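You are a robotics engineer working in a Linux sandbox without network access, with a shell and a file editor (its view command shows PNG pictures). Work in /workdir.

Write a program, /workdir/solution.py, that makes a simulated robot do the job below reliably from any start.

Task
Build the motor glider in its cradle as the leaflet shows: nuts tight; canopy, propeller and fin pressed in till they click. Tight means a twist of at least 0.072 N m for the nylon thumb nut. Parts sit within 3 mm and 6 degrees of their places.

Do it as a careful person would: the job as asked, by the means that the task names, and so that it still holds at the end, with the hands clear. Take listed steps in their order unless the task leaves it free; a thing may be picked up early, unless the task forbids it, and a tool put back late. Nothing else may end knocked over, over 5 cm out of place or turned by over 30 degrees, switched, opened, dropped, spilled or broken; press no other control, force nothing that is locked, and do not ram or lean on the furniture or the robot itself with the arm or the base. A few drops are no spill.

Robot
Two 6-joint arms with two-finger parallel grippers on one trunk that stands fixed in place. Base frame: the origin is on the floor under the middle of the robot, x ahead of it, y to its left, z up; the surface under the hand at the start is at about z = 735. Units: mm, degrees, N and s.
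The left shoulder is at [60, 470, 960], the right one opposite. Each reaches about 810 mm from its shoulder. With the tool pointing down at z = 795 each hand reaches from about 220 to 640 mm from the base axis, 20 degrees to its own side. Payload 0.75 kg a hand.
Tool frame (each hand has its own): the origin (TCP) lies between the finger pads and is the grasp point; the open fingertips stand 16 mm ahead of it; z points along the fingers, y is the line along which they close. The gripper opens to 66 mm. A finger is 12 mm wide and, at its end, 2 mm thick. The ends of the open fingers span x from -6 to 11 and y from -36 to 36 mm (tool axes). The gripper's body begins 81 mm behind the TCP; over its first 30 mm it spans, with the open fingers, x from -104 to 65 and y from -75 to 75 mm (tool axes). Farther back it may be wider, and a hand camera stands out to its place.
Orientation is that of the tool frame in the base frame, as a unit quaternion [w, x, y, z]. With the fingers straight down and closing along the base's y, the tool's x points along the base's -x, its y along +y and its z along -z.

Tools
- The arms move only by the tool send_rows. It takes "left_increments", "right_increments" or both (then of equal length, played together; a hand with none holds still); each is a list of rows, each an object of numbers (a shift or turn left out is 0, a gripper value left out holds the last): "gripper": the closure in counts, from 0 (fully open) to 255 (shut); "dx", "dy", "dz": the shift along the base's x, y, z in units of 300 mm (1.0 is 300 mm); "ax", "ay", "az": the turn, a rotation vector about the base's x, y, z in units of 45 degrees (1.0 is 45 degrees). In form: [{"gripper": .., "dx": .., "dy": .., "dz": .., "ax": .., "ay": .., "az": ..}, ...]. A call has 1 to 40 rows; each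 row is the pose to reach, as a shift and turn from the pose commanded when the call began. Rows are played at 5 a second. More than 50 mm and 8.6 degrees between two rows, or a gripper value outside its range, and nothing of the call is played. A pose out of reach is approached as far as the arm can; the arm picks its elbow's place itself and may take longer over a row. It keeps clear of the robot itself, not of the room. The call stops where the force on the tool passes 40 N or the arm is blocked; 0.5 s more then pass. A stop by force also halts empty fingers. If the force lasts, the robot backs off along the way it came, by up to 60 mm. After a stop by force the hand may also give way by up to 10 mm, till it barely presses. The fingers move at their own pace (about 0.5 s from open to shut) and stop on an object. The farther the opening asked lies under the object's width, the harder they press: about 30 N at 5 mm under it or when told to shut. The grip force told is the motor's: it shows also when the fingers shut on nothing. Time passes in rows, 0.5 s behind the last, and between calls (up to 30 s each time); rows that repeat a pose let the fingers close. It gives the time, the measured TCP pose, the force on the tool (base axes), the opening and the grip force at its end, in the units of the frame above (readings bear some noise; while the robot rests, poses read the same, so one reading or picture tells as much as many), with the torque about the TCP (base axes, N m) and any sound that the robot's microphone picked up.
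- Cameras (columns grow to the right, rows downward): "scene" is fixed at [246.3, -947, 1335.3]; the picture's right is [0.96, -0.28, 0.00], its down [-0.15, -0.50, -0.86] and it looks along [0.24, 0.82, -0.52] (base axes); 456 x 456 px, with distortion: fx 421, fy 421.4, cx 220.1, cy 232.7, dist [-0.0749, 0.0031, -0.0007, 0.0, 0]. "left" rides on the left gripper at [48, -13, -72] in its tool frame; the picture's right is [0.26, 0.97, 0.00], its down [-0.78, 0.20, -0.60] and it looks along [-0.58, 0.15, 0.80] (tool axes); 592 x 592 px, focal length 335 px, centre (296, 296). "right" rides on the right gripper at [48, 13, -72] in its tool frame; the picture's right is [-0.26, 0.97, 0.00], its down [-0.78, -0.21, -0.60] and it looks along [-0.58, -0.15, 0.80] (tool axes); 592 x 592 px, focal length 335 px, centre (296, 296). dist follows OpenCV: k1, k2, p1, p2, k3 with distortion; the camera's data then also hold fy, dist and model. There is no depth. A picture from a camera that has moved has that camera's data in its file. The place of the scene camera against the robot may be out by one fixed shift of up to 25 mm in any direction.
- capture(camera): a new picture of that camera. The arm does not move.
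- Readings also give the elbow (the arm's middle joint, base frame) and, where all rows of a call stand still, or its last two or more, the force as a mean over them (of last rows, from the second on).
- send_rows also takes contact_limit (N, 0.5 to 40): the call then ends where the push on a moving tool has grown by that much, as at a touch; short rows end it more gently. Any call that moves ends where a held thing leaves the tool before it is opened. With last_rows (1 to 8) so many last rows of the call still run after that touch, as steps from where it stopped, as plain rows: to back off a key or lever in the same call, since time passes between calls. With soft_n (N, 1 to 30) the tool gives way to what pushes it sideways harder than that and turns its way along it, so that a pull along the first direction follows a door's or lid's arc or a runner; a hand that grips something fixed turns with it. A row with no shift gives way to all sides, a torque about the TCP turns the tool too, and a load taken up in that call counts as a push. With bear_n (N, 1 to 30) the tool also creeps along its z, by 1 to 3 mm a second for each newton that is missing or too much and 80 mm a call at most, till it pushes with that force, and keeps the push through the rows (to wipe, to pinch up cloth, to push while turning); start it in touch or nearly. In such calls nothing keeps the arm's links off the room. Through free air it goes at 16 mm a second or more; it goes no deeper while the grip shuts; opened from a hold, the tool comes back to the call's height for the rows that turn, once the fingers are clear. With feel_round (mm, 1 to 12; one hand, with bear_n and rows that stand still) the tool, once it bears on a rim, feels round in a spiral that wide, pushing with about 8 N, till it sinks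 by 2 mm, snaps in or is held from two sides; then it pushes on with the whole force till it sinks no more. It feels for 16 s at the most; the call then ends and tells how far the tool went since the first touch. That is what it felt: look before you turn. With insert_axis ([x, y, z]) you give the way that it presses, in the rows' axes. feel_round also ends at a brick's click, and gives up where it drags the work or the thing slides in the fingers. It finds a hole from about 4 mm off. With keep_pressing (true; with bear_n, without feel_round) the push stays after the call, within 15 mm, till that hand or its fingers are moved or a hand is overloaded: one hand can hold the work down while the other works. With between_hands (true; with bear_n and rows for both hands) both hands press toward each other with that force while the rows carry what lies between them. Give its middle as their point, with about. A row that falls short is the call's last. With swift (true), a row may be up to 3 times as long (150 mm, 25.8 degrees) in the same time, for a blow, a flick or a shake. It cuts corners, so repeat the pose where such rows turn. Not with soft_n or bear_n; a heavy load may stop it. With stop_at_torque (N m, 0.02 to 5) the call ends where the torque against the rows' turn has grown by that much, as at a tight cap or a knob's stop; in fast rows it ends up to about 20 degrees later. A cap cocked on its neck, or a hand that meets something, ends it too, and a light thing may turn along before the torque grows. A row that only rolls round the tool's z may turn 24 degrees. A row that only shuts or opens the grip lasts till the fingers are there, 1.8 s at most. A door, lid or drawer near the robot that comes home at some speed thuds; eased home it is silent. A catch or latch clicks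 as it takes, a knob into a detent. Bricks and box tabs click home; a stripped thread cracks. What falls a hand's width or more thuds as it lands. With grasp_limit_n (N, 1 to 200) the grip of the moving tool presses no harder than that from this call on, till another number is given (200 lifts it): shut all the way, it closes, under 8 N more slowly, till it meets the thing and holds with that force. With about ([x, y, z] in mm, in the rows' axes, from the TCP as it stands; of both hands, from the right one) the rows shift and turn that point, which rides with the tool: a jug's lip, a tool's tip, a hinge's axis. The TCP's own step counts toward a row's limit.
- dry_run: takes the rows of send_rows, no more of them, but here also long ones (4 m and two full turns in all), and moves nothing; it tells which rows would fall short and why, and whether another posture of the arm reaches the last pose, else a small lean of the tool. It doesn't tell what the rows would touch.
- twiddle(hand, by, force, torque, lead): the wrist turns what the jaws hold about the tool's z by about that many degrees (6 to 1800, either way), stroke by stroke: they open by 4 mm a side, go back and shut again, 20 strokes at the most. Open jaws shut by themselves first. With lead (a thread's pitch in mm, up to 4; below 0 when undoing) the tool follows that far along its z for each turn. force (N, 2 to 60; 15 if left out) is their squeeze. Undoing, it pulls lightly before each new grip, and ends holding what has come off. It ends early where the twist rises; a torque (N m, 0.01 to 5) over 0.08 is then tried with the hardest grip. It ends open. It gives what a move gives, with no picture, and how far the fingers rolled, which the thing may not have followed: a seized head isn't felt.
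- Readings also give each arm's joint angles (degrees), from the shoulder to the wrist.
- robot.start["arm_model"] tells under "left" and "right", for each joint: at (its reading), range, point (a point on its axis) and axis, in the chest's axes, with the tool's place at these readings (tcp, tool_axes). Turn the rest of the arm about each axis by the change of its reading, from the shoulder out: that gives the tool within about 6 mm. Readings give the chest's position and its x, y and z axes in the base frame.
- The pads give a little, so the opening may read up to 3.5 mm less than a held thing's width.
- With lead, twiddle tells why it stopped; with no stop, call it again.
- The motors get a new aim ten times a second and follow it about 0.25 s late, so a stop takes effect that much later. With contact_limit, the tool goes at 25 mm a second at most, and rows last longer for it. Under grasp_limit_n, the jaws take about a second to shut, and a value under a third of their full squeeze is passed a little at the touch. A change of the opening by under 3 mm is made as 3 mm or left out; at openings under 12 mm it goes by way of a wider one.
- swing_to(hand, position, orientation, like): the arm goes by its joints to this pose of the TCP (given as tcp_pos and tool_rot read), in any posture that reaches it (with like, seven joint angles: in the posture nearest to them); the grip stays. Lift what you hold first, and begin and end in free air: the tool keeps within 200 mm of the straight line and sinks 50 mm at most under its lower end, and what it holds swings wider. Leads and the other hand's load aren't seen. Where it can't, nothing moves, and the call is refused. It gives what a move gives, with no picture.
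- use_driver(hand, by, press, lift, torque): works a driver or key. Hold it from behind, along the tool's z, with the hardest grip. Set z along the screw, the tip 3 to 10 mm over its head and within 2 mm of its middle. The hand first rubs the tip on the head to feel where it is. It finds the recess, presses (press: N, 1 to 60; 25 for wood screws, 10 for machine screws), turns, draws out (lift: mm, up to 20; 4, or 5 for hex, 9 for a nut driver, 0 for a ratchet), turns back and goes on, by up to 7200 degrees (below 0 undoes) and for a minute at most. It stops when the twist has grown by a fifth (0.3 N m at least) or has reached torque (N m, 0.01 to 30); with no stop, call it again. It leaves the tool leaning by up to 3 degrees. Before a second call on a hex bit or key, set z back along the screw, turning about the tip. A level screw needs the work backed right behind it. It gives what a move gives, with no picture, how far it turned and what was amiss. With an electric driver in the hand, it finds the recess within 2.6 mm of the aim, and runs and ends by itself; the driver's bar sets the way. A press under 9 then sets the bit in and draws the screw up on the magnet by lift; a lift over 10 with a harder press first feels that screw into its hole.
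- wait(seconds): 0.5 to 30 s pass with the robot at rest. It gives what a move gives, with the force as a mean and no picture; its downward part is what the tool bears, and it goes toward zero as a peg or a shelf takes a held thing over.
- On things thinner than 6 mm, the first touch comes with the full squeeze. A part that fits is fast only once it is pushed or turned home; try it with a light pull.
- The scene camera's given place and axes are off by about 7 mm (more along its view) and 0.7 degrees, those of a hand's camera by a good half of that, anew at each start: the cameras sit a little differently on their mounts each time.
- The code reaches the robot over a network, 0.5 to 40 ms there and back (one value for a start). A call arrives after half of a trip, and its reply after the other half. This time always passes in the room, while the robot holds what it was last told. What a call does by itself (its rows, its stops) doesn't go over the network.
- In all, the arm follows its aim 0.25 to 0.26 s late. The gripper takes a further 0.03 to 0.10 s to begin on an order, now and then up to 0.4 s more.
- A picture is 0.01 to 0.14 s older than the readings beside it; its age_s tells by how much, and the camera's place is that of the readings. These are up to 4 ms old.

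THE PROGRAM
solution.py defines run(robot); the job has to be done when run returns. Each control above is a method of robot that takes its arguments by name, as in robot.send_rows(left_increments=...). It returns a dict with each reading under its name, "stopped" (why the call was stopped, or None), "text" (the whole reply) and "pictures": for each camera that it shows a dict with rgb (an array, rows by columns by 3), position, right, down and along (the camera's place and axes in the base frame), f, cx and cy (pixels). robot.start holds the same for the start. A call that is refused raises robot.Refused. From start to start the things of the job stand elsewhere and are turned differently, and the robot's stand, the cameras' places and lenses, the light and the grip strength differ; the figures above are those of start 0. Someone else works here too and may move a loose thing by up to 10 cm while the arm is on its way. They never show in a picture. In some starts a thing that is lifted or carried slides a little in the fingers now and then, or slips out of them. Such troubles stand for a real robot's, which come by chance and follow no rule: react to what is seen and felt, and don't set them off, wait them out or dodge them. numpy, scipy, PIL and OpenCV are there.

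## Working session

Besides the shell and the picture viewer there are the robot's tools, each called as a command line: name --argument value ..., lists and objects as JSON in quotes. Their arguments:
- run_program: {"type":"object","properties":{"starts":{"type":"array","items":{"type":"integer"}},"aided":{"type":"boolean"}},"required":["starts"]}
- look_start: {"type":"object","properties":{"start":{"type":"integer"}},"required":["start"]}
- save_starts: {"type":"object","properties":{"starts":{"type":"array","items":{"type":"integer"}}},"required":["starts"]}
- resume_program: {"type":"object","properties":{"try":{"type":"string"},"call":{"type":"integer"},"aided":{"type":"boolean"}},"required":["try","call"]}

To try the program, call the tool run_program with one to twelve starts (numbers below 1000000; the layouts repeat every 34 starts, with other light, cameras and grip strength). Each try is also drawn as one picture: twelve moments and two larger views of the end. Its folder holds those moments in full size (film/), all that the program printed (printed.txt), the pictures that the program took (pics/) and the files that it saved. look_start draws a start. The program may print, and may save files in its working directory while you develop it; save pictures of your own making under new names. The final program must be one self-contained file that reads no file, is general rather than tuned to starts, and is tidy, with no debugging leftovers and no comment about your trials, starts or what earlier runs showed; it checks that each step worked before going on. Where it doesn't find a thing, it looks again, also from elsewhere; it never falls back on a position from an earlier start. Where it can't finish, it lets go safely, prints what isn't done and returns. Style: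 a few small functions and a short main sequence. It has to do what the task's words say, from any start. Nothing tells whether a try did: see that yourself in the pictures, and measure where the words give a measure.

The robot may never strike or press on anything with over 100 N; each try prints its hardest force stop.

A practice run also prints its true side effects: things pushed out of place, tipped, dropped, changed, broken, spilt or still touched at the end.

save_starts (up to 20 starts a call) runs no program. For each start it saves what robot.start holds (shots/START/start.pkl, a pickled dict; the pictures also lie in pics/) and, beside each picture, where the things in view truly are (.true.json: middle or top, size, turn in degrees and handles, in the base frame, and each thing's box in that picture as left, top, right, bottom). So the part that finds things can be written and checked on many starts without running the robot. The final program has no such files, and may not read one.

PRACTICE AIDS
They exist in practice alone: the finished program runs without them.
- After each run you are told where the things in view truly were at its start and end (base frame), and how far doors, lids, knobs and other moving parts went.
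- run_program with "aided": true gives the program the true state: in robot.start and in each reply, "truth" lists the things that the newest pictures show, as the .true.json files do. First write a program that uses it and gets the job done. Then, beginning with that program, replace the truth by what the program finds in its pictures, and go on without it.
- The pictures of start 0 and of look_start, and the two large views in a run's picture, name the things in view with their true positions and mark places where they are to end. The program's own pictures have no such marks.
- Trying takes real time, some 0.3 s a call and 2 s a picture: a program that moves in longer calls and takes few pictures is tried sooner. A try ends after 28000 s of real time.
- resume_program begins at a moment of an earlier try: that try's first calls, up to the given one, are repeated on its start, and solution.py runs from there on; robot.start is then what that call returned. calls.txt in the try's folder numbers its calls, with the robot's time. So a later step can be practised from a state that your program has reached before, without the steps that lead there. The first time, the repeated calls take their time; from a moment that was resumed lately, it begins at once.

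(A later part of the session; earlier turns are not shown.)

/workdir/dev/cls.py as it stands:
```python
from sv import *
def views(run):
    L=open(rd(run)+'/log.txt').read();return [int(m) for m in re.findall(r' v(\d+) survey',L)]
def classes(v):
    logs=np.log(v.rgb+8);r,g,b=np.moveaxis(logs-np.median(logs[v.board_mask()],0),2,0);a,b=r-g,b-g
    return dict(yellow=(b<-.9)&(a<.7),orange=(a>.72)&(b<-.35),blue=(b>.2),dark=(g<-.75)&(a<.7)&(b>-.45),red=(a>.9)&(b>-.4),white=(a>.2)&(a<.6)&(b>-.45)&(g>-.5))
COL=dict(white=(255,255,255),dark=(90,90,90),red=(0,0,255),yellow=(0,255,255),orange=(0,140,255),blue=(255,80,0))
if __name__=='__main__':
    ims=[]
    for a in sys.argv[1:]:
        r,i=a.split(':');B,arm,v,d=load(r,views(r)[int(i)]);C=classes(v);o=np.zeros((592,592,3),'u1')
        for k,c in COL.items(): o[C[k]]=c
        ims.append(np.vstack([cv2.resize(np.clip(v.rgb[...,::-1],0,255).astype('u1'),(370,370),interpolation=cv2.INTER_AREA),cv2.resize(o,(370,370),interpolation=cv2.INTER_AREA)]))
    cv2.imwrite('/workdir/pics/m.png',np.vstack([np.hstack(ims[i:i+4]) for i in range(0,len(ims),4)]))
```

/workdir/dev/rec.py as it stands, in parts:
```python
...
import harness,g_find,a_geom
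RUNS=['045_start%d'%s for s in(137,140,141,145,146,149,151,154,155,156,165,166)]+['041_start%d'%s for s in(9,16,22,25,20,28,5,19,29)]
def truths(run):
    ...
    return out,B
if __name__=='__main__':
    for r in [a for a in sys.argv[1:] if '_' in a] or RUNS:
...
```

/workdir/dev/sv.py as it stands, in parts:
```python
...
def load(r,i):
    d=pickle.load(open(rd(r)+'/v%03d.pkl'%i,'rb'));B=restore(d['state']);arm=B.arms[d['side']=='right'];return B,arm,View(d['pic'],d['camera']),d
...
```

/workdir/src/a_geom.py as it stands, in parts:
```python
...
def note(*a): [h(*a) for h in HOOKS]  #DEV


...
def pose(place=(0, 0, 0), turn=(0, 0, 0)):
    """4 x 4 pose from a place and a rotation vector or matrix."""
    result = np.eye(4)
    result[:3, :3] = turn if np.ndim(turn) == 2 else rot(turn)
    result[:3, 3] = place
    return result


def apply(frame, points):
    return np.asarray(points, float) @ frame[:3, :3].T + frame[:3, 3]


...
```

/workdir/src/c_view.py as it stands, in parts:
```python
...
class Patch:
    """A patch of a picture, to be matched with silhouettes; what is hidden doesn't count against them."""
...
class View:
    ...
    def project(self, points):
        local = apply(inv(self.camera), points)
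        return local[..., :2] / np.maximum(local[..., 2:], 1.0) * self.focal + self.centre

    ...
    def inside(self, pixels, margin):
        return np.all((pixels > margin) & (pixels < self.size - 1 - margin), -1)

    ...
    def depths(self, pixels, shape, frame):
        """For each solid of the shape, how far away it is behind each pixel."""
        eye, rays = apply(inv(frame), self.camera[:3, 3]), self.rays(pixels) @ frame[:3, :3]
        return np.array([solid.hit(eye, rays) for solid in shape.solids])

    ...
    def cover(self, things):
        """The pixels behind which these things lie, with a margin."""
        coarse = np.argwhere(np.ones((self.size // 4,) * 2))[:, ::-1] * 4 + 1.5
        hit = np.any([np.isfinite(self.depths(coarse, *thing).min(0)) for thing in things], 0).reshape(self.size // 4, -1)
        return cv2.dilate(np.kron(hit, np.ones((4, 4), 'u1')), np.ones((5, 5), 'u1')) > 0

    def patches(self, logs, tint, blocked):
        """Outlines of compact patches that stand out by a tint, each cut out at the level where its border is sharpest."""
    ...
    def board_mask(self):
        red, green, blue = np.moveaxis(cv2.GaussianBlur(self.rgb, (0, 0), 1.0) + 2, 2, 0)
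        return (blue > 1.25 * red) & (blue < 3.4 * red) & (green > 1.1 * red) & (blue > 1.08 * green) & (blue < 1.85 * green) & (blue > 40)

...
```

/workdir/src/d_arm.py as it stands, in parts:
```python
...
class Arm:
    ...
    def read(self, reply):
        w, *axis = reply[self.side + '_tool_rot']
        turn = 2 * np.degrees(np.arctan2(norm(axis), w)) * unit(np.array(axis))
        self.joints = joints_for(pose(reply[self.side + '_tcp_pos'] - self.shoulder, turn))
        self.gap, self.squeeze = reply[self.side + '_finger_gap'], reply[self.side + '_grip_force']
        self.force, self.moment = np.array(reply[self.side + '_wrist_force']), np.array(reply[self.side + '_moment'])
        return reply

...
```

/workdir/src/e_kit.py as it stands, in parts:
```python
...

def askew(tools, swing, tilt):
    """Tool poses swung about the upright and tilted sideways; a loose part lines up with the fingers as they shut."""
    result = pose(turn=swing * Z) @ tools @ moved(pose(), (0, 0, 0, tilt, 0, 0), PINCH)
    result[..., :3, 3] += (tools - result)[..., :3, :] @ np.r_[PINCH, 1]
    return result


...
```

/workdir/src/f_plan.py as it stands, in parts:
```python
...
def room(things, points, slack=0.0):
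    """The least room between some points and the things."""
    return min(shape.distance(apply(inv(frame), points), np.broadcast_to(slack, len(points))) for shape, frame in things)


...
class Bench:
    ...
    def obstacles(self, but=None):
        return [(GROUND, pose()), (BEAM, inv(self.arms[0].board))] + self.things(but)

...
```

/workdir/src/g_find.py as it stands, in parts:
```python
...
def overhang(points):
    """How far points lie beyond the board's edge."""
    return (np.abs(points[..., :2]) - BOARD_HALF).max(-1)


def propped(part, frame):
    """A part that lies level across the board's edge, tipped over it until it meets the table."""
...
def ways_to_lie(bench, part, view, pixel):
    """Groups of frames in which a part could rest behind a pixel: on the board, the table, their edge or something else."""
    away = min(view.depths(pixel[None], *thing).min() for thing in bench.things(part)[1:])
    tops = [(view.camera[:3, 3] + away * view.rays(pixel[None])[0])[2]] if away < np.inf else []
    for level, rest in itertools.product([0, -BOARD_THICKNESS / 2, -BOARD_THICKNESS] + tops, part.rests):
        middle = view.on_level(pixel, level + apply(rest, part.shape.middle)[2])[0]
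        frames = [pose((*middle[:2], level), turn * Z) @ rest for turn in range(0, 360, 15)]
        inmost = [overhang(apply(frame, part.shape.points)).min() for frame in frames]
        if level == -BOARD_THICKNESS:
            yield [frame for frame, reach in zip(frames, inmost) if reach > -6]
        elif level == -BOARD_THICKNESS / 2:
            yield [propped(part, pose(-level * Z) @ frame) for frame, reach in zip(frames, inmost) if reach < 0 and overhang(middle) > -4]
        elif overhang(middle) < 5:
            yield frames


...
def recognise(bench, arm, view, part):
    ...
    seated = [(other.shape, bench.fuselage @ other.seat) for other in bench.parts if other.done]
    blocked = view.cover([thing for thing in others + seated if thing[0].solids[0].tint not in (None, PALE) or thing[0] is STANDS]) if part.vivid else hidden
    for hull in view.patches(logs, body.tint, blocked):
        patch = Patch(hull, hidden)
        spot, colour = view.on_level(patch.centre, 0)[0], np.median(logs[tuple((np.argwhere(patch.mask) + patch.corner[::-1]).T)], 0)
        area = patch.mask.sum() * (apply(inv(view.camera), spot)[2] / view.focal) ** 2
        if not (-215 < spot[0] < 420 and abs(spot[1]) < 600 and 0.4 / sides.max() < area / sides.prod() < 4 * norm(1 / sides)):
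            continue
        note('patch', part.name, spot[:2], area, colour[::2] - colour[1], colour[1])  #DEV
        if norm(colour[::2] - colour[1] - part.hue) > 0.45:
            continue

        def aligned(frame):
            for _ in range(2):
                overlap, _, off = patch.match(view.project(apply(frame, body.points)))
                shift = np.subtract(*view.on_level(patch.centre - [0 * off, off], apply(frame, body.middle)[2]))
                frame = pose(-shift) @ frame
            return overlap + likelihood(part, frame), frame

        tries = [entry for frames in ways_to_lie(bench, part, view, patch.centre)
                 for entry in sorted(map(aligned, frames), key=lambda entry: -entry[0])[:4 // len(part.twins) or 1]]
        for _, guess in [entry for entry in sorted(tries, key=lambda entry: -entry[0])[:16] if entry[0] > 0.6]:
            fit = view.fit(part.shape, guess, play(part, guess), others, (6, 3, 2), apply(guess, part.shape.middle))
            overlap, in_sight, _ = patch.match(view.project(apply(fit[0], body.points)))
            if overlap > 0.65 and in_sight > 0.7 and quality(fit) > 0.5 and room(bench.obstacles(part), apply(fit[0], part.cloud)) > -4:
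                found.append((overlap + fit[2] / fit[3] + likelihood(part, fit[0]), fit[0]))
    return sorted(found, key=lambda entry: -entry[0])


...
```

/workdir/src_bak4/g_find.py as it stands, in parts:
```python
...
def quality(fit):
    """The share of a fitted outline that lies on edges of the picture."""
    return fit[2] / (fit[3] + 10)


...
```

```bash
cd /workdir; python - <<'E'
import re
p='src/e_kit.py';s=open(p).read()
a=s.index('HUES = ');b=s.index('def askew')
s=s[:a]+'''# Ranges of the logarithms of red to green, of green and of blue to green, each less that of the board's mat.
WHITISH = (0.15, -0.7, -0.45), (0.55, 2, -0.1)
HUES = dict(battery=((0.1, -1.2, -3), (0.72, 2, -0.72)), receiver=((0.17, -3, -0.4), (0.5, -0.75, -0.09)), servo=((-1, -3, 0.14), (0.12, 0, 1)),
            canopy=((-0.2, -3, -0.09), (0.24, -0.55, 0.2)), fin=((0.75, -2, -0.45), (2, 0, 0)), nut=((0.54, -1.2, -1.05), (1.15, 0.3, -0.44)),
            propeller=WHITISH, tailplane=WHITISH, wing=WHITISH)


'''+s[b:]
open(p,'w').write(s)
p='src/g_find.py';s=open(p).read()
s=s.replace('''        note('patch', part.name, spot[:2], area, colour[::2] - colour[1], colour[1])  #DEV
        if norm(colour[::2] - colour[1] - part.hue) > 0.45:
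            continue
''','''        colour[::2] -= colour[1]
        if np.any(colour < part.hue[0]) or np.any(colour > part.hue[1]):
            continue
''')
s=s.replace('''            if overlap > 0.65 and in_sight''','''            note('try', part.name, spot[:2], area, colour, overlap, in_sight, fit[2:], fit[0][2, :3], room(bench.obstacles(part), apply(fit[0], part.cloud)))  #DEV
            if overlap > 0.65 and in_sight''')
s=s.replace('''            yield [propped(part, pose(-level * Z) @ frame) for frame, reach in zip(frames, inmost) if reach < 0 and overhang(middle) > -4]''',
'''            frames = [propped(part, pose(-level * Z) @ frame) for frame, reach in zip(frames, inmost) if reach < 0 and overhang(middle) > -4]
            yield [frame for frame in frames if apply(frame, part.shape.points)[:, 2].min() < 1 - BOARD_THICKNESS]''')
open(p,'w').write(s)
E
cd dev; python rec.py -v 045_start137 | grep -E "nut|views" | cut -c1-150 | awk '!s[$2 $3 $4]++' | head -20
```

```text
045_start137 views 7 missing [('receiver', [[292, 373, -2]]), ('nut', [[51, -164, 6], [73, -16, 6]]), ('nut', [[51, -164, 6], [73, -16, 6]])] 9.2s
try nut [ 51.06 -163.71] 247.80 [ 0.82 -0.58 -0.69] 0.92 1.00 (15, 24) [ 0. -0. 1.] -0.00
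try nut [ 51.1 -163.91] 141.48 [ 0.92 -0.56 -0.76] 0.56 1.00 (15, 24) [0. 0. 1.] -0.00
try nut [ 79.36 -23.66] 175.84 [ 0.74 -0.09 -0.69] 0.90 0.59 (14, 14) [0. 0. 1.] -0.00
try nut [ 79.66 -23.96] 102.84 [ 0.83 -0.11 -0.74] 0.60 0.51 (14, 14) [0. 0. 1.] -0.00
try nut [-206.24 -363.88] 269.47 [ 1.02 -1.13 -0.9 ] 0.61 1.00 (2, 18) [ 0.96 -0.28 -0. ] -0.00
```

```bash
cd /workdir; python - <<'E'
p='src/g_find.py';s=open(p).read()
s=s.replace("in_sight > 0.7 and quality(fit) > 0.5 and","in_sight > 0.7 and fit[2] > max(9, 0.5 * fit[3]) and")
open(p,'w').write(s)
E
cd dev; (python rec.py $(python -c "from rec import RUNS;print(*RUNS[:11])") > /tmp/a.txt &  python rec.py $(python -c "from rec import RUNS;print(*RUNS[11:])") > /tmp/b.txt; wait); cat /tmp/a.txt /tmp/b.txt | cut -c1-170
```

```text
045_start137 views 7 missing [('receiver', [[292, 373, -2]]), ('nut', [[51, -164, 6], [73, -16, 6]])] 8.0s
  v3 canopy   1.78 at [114 290  13] up [-0. -0.  1.] | err [1 4 1] tilt 0
045_start140 views 7 missing [('nut', [[69, -62, 6], [368, 351, -6]]), ('nut', [[69, -62, 6], [368, 351, -6]])] 8.1s
  v1 battery  2.08 at [-102  352   10] up [ 0. -0.  1.] | err [-3 -1  0] tilt 0
  v1 receiver 1.94 at [104 447  10] up [ 0. -0.  1.] | err [-4  1  0] tilt 0
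045_start141 views 7 missing [('battery', [[93, 484, -4]]), ('servo', [[-127, -444, 13], [-23, -336, 13]])] 8.1s
  v1 receiver 2.01 at [204 380  -2] up [0. 0. 1.] | err [ 10   4 -12] tilt 0
045_start145 views 7 missing [('battery', [[179, 466, -4]])] 9.4s
045_start146 views 7 missing [('nut', [[61, 34, 6], [97, -57, 6]])] 9.6s
  v1 battery  1.83 at [107 485  -4] up [ 1. -0.  0.] | err [1 0 0] tilt 90
045_start149 views 7 missing [('servo', [[-158, -333, 13], [-84, -428, 13]]), ('nut', [[296, -472, -6], [163, 392, 6]])] 9.1s
  v1 canopy   1.99 at [ 65 209  13] up [-0.  0.  1.] | err [-1  3  1] tilt 0
  v2 nut      1.29 at [-202 -244   -4] up [ 0.96 -0.28  0.  ] | err [-498  227    2] tilt 0
  v2 nut      1.29 at [-202 -244   -4] up [ 0.96 -0.28  0.  ] | err [-498  227    2] tilt 0
  v4 servo    1.24 at [-159 -334   11] up [-0.  1.  0.] | err [-1 -2 -2] tilt 0
045_start151 views 7 missing [('receiver', [[179, 472, -5]]), ('servo', [[-24, -409, 13], [-141, -271, 13]])] 9.3s
  v0 nut      1.55 at [ -94 -490   -4] up [0.14 0.99 0.  ] | err [-155 -363  -10] tilt 0
  v4 receiver 1.29 at [-99 460   3] up [ 0.53 -0.32  0.78] | err [-279  -12    8] tilt 90
045_start154 views 7 missing [('servo', [[-68, -484, -5], [-21, -179, 13]])] 7.5s
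  v0 servo    1.82 at [ -64 -478    1] up [ 0. -0.  1.] | err [5 5 6] tilt 81
  v1 nut      1.79 at [191 449   8] up [-0.14 -0.99 -0.  ] | err [-14  -8  13] tilt 90
  v3 receiver 1.73 at [145 391  11] up [-0. -1.  0.] | err [-3  1  1] tilt 0
045_start155 views 7 missing [('servo', [[-100, -258, 13], [-93, -349, 13]]), ('canopy', [[227, 439, 6]])] 8.3s
  v0 servo    1.76 at [ -97 -349   13] up [ 0. -0.  1.] | err [-3  0  0] tilt 0
  v1 battery  2.10 at [-109  296   10] up [0. 0. 1.] | err [3 0 0] tilt 0
  v3 nut      1.79 at [ 188 -399    6] up [0. 0. 1.] | err [-3 -2  0] tilt 0
045_start156 views 7 missing [('servo', [[-2, -462, 1], [-32, -142, 13]]), ('servo', [[-2, -462, 1], [-32, -142, 13]])] 7.8s
  v0 nut      1.92 at [  90 -468   -4] up [-0.14 -0.99 -0.  ] | err [0 0 1] tilt 90
  v6 receiver 1.84 at [207 400   0] up [-0.83 -0.56  0.  ] | err [-12   0   5] tilt 90
045_start165 views 7 missing [('receiver', [[75, 162, 10]])] 5.8s
  v1 canopy   1.96 at [ 96 463  10] up [ 0.29 -0.03  0.96] | err [-2 -2  4] tilt 17
045_start166 views 7 missing [('receiver', [[175, 471, -1]]), ('nut', [[81, -50, 6], [175, 411, 6]])] 8.1s
  v3 nut      1.80 at [175 409   8] up [-0.14 -0.99  0.  ] | err [ 0 -2  2] tilt 0
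041_start9 views 2 missing [] 6.3s
  v0 servo    2.06 at [ -55 -421   13] up [ 0. -0.  1.] | err [-3  0  0] tilt 0
  v0 servo    2.06 at [ -84 -379   13] up [-0. -0.  1.] | err [-3  0  0] tilt 0
  v1 canopy   1.65 at [ 39 287  13] up [ 0. -0.  1.] | err [2 5 1] tilt 0
  v1 battery  1.99 at [ 55 494  -2] up [-0. -0.  1.] | err [ 4 -2  2] tilt 90
  v1 receiver 2.04 at [142 375  10] up [-0. -0.  1.] | err [ 3 -1  0] tilt 0
041_start16 views 8 missing [('servo', [[21, -406, 13], [-132, -392, 13]])] 8.9s
  v1 battery  1.95 at [ -5 490  -2] up [-0.  0.  1.] | err [-2 -2  2] tilt 90
  v3 servo    1.40 at [-132 -389   11] up [-0. -1.  0.] | err [ 1  2 -2] tilt 0
041_start22 views 8 missing [('servo', [[-26, -426, 13], [-134, -290, 13]])] 5.8s
  v1 servo    1.82 at [ -23 -426   13] up [-0. -0.  1.] | err [3 0 0] tilt 0
  v2 receiver 1.94 at [241 470  -2] up [ 0. -0.  1.] | err [-6  1  3] tilt 90
041_start25 views 5 missing [] 8.8s
  v0 battery  1.94 at [ 11 486  -4] up [-1.  0. -0.] | err [-2 -1  0] tilt 90
  v3 canopy   1.79 at [168 431  13] up [-0. -0.  1.] | err [-3  1  1] tilt 0
  v4 servo    1.97 at [ -16 -379   13] up [0. 0. 1.] | err [3 0 0] tilt 0
041_start20 views 8 missing [('servo', [[-2, -462, 1], [-32, -142, 13]])] 9.5s
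  v0 nut      1.94 at [  90 -468   -4] up [-0.96 -0.28 -0.  ] | err [0 0 1] tilt 90
  v4 canopy   1.58 at [ 82 107  13] up [-0. -0.  1.] | err [-5 16  1] tilt 0
  v5 receiver 1.86 at [208 400   0] up [-0.87  0.49  0.1 ] | err [-11   0   5] tilt 90
041_start28 views 3 missing [] 7.8s
  v0 nut      1.57 at [ 194 -457   -4] up [ 0.14  0.99 -0.  ] | err [3 1 1] tilt 90
  v0 nut      1.53 at [ -60 -453    8] up [-0.14 -0.99  0.  ] | err [-251    4   13] tilt 90
  v1 canopy   1.69 at [ 44 237  13] up [ 0. -0.  1.] | err [-6 -3  1] tilt 0
  v1 battery  2.04 at [-115  337   10] up [ 0. -0.  1.] | err [-3  0  0] tilt 0
041_start5 views 8 missing [('servo', [[-118, -445, 13], [-15, -335, 13]])] 7.4s
  v1 canopy   1.75 at [ 53 305  13] up [-0.  0.  1.] | err [2 6 1] tilt 0
  v1 battery  1.78 at [  1 481  -2] up [-0. -0.  1.] | err [3 0 0] tilt 0
  v4 receiver 1.97 at [206 380  -2] up [0. 0. 1.] | err [ 15   0 -12] tilt 0
041_start19 views 8 missing [('servo', [[-100, -255, 13], [-94, -346, 13]])] 10.8s
  v0 nut      1.43 at [ -65 -462   -4] up [ 0.96 -0.28 -0.  ] | err [-258  -66  -10] tilt 0
  v0 nut      1.43 at [ -65 -462   -4] up [ 0.96 -0.28 -0.  ] | err [-258  -66  -10] tilt 0
  v5 canopy   1.78 at [187 461  10] up [-0.31 -0.05  0.95] | err [-9  1  4] tilt 17
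  v6 nut      1.83 at [ 199 -399   -6] up [0. 0. 1.] | err [  6  -3 -12] tilt 0
041_start29 views 8 missing [('servo', [[-115, -304, 13], [-46, -95, 13]])] 9.6s
  v0 servo    1.43 at [-114 -303   13] up [-0.  0.  1.] | err [1 1 0] tilt 0
  v0 servo    1.43 at [-114 -303   13] up [-0.  0.  1.] | err [1 1 0] tilt 0
  v0 nut      1.88 at [  63 -180    8] up [ 0.96 -0.28 -0.  ] | err [1 1 2] tilt 0
  v5 canopy   1.78 at [ 50 465  10] up [ 0.3  -0.07  0.95] | err [-1 -1  4] tilt 17
```

```bash
cd /workdir/dev; cat > miss.py <<'E'
from rec import *
def crops(run,name,pt,n=3):
    out=[]
    for k,i in enumerate(views(run)):
        B,arm,v,d=load(run,i);px=v.project(np.array(pt,float));p=[p for p in B.parts if p.name==name][0]
        if not v.inside(px,5) or np.isfinite(v.depths(px[None],*arm.hand).min()): continue
        logs=np.log(v.rgb+8)-np.median(np.log(v.rgb[v.board_mask()]+8),0);x0,y0=np.clip(px-45,0,502).astype(int)
        im=np.ascontiguousarray(cv2.resize(np.clip(v.rgb[y0:y0+90,x0:x0+90,::-1]*1.2,0,255).astype('u1'),(180,180),interpolation=cv2.INTER_CUBIC))
        for h in v.patches(logs,p.shape.solids[0].tint,v.cover([arm.hand])):
            if norm(h.mean(0)-px)<25:
                P=Patch(h,np.zeros((592,592),bool));c=np.median(logs[tuple((np.argwhere(P.mask)+P.corner[::-1]).T)],0);c[::2]-=c[1]
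                cv2.polylines(im,[((h-(x0,y0)+.5)*2).astype('i4')],True,(0,255,0) if np.all(c>p.hue[0]) and np.all(c<p.hue[1]) else (0,0,255),1)
        out.append(lab(im,'%s:%d'%(run[9:],k)))
    return out[:n]
if __name__=='__main__':
    L=[(141,'servo',(-127,-444,13)),(141,'battery',(93,484,-4)),(149,'servo',(-158,-333,13)),(151,'servo',(-141,-271,13)),(151,'receiver',(179,472,-5)),(154,'servo',(-68,-484,-5)),(154,'servo',(-21,-179,13)),(156,'servo',(-2,-462,1)),(156,'servo',(-32,-142,13)),(165,'receiver',(75,162,10)),(166,'receiver',(175,471,-1)),(166,'nut',(81,-50,6)),(146,'nut',(61,34,6)),(140,'nut',(69,-62,6)),(145,'battery',(179,466,-4)),(137,'receiver',(292,373,-2)),(155,'servo',(-100,-258,13)),(29,'servo',(-114,-303,13)),(28,'nut',(-60,-453,8)),(151,'nut',(-94,-490,-4)),(29,'nut',(63,-180,8)),(166,'nut',(175,409,8))]
    ims=[im for s,n,p in L for im in crops(('045' if s>100 else '041')+'_start%d'%s,n,p,2)];ims+=[0*ims[0]]*(-len(ims)%8)
    cv2.imwrite('/workdir/pics/m.png',np.vstack([np.hstack(ims[i:i+8]) for i in range(0,len(ims),8)]))
E
python miss.py
```

```text
(no output)
```

View /workdir/pics/m.png

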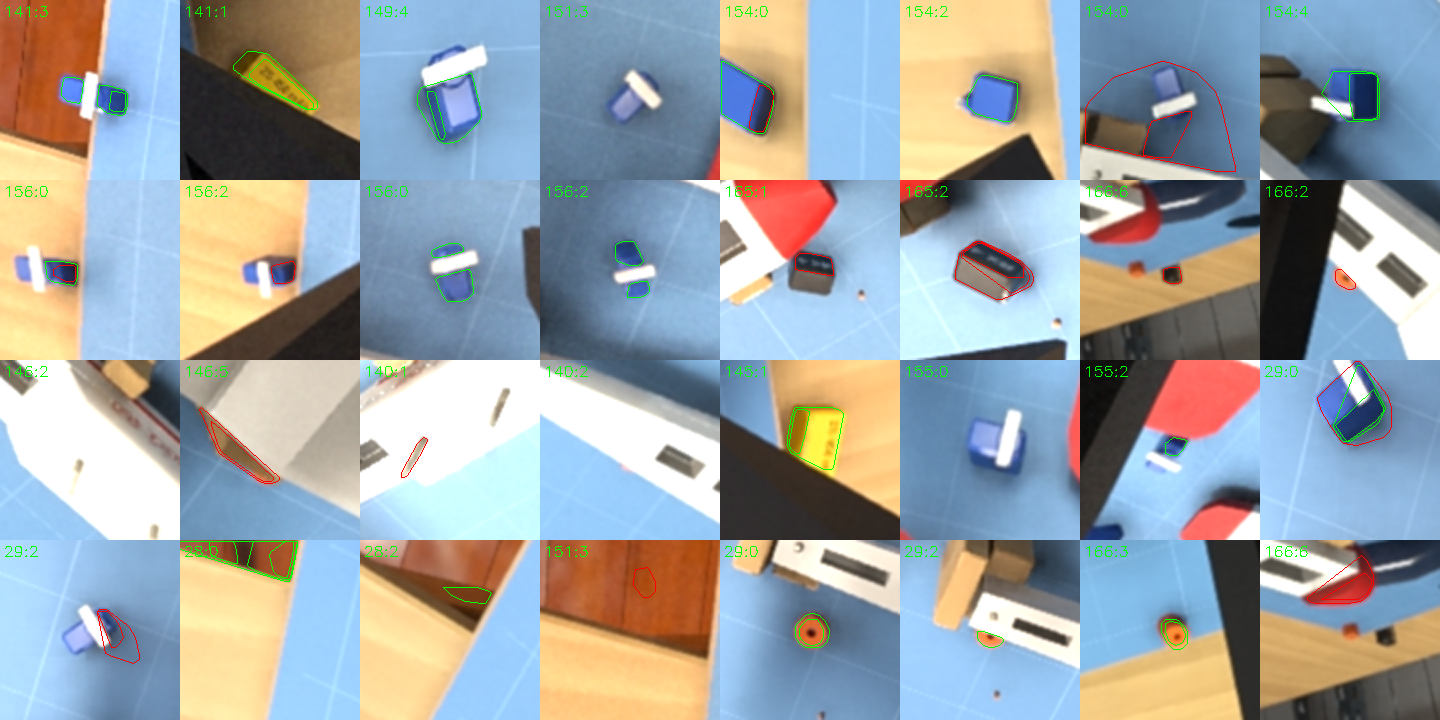

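```bash
cd /workdir/dev; python - <<'E'
from miss import *
for run,k,pt in [('045_start151',3,(-141,-271,20)),('045_start154',0,(-21,-179,20)),('045_start155',0,(-100,-258,20)),('045_start149',4,(-158,-333,20)),('041_start29',2,(-114,-303,20)),('045_start156',0,(-32,-142,20)),('045_start165',2,(75,162,20)),('045_start165',1,(75,162,20))]:
    B,arm,v,d=load(run,views(run)[k]);px=v.project(np.array(pt,float)).round().astype(int)
    L=np.log(v.rgb+8)-np.median(np.log(v.rgb[v.board_mask()]+8),0);C=L[px[1]-14:px[1]+15,px[0]-14:px[0]+15].reshape(-1,3).astype('f4');C[:,::2]-=C[:,1:2]
    _,l,c=cv2.kmeans(C*(3,1,3).__class__((3,1,3)) if 0 else (C*np.array([3,1,3],'f4')),5,None,(3,20,.01),3,cv2.KMEANS_PP_CENTERS)
    print(run,np.median(v.rgb[v.board_mask()],0).round(),' '.join('%d:(%.2f %.2f %.2f)'%((l==i).sum(),*(c[i]/(3,1,3))) for i in np.argsort(-c[:,2])))
E
```

```text
045_start151 [113. 147. 175.] 147:(0.04 -0.56 0.18) 137:(0.18 -0.21 0.09) 355:(0.05 -0.35 0.01) 69:(0.22 -0.15 -0.10) 133:(0.30 0.28 -0.22)
045_start154 [ 98. 136. 168.] 126:(0.05 -0.62 0.17) 133:(0.17 -0.24 0.09) 382:(0.05 -0.40 0.01) 65:(0.22 -0.26 -0.11) 135:(0.30 0.29 -0.23)
045_start155 [118. 160. 198.] 110:(-0.12 -0.83 0.28) 141:(0.01 -0.51 0.19) 234:(0.16 -0.14 0.07) 158:(-0.00 -0.41 0.05) 198:(0.27 0.29 -0.19)
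045_start149 [105. 140. 172.] 127:(-0.10 -0.54 0.28) 101:(0.06 -0.33 0.19) 239:(0.16 0.04 0.08) 104:(0.05 -0.02 -0.00) 270:(0.25 0.46 -0.19)
041_start29 [126. 165. 203.] 66:(-0.04 -0.78 0.23) 194:(0.12 -0.16 0.12) 182:(0.06 -0.48 0.00) 238:(0.05 -0.06 -0.01) 161:(0.26 0.24 -0.19)
045_start156 [121. 150. 178.] 226:(-0.00 -0.49 0.28) 94:(0.02 -0.39 0.14) 296:(0.03 -0.25 0.02) 78:(0.19 -0.09 -0.06) 147:(0.26 0.36 -0.21)
045_start165 [156. 192. 223.] 118:(0.02 -1.23 0.01) 220:(0.05 0.00 -0.02) 98:(0.11 -0.58 -0.06) 60:(0.24 -1.27 -0.17) 345:(0.27 -0.50 -0.22)
045_start165 [134. 168. 196.] 116:(0.02 -1.22 0.02) 384:(0.03 0.01 -0.01) 101:(0.09 -0.56 -0.04) 15:(1.09 -0.88 -0.15) 225:(0.29 -0.75 -0.21)
```

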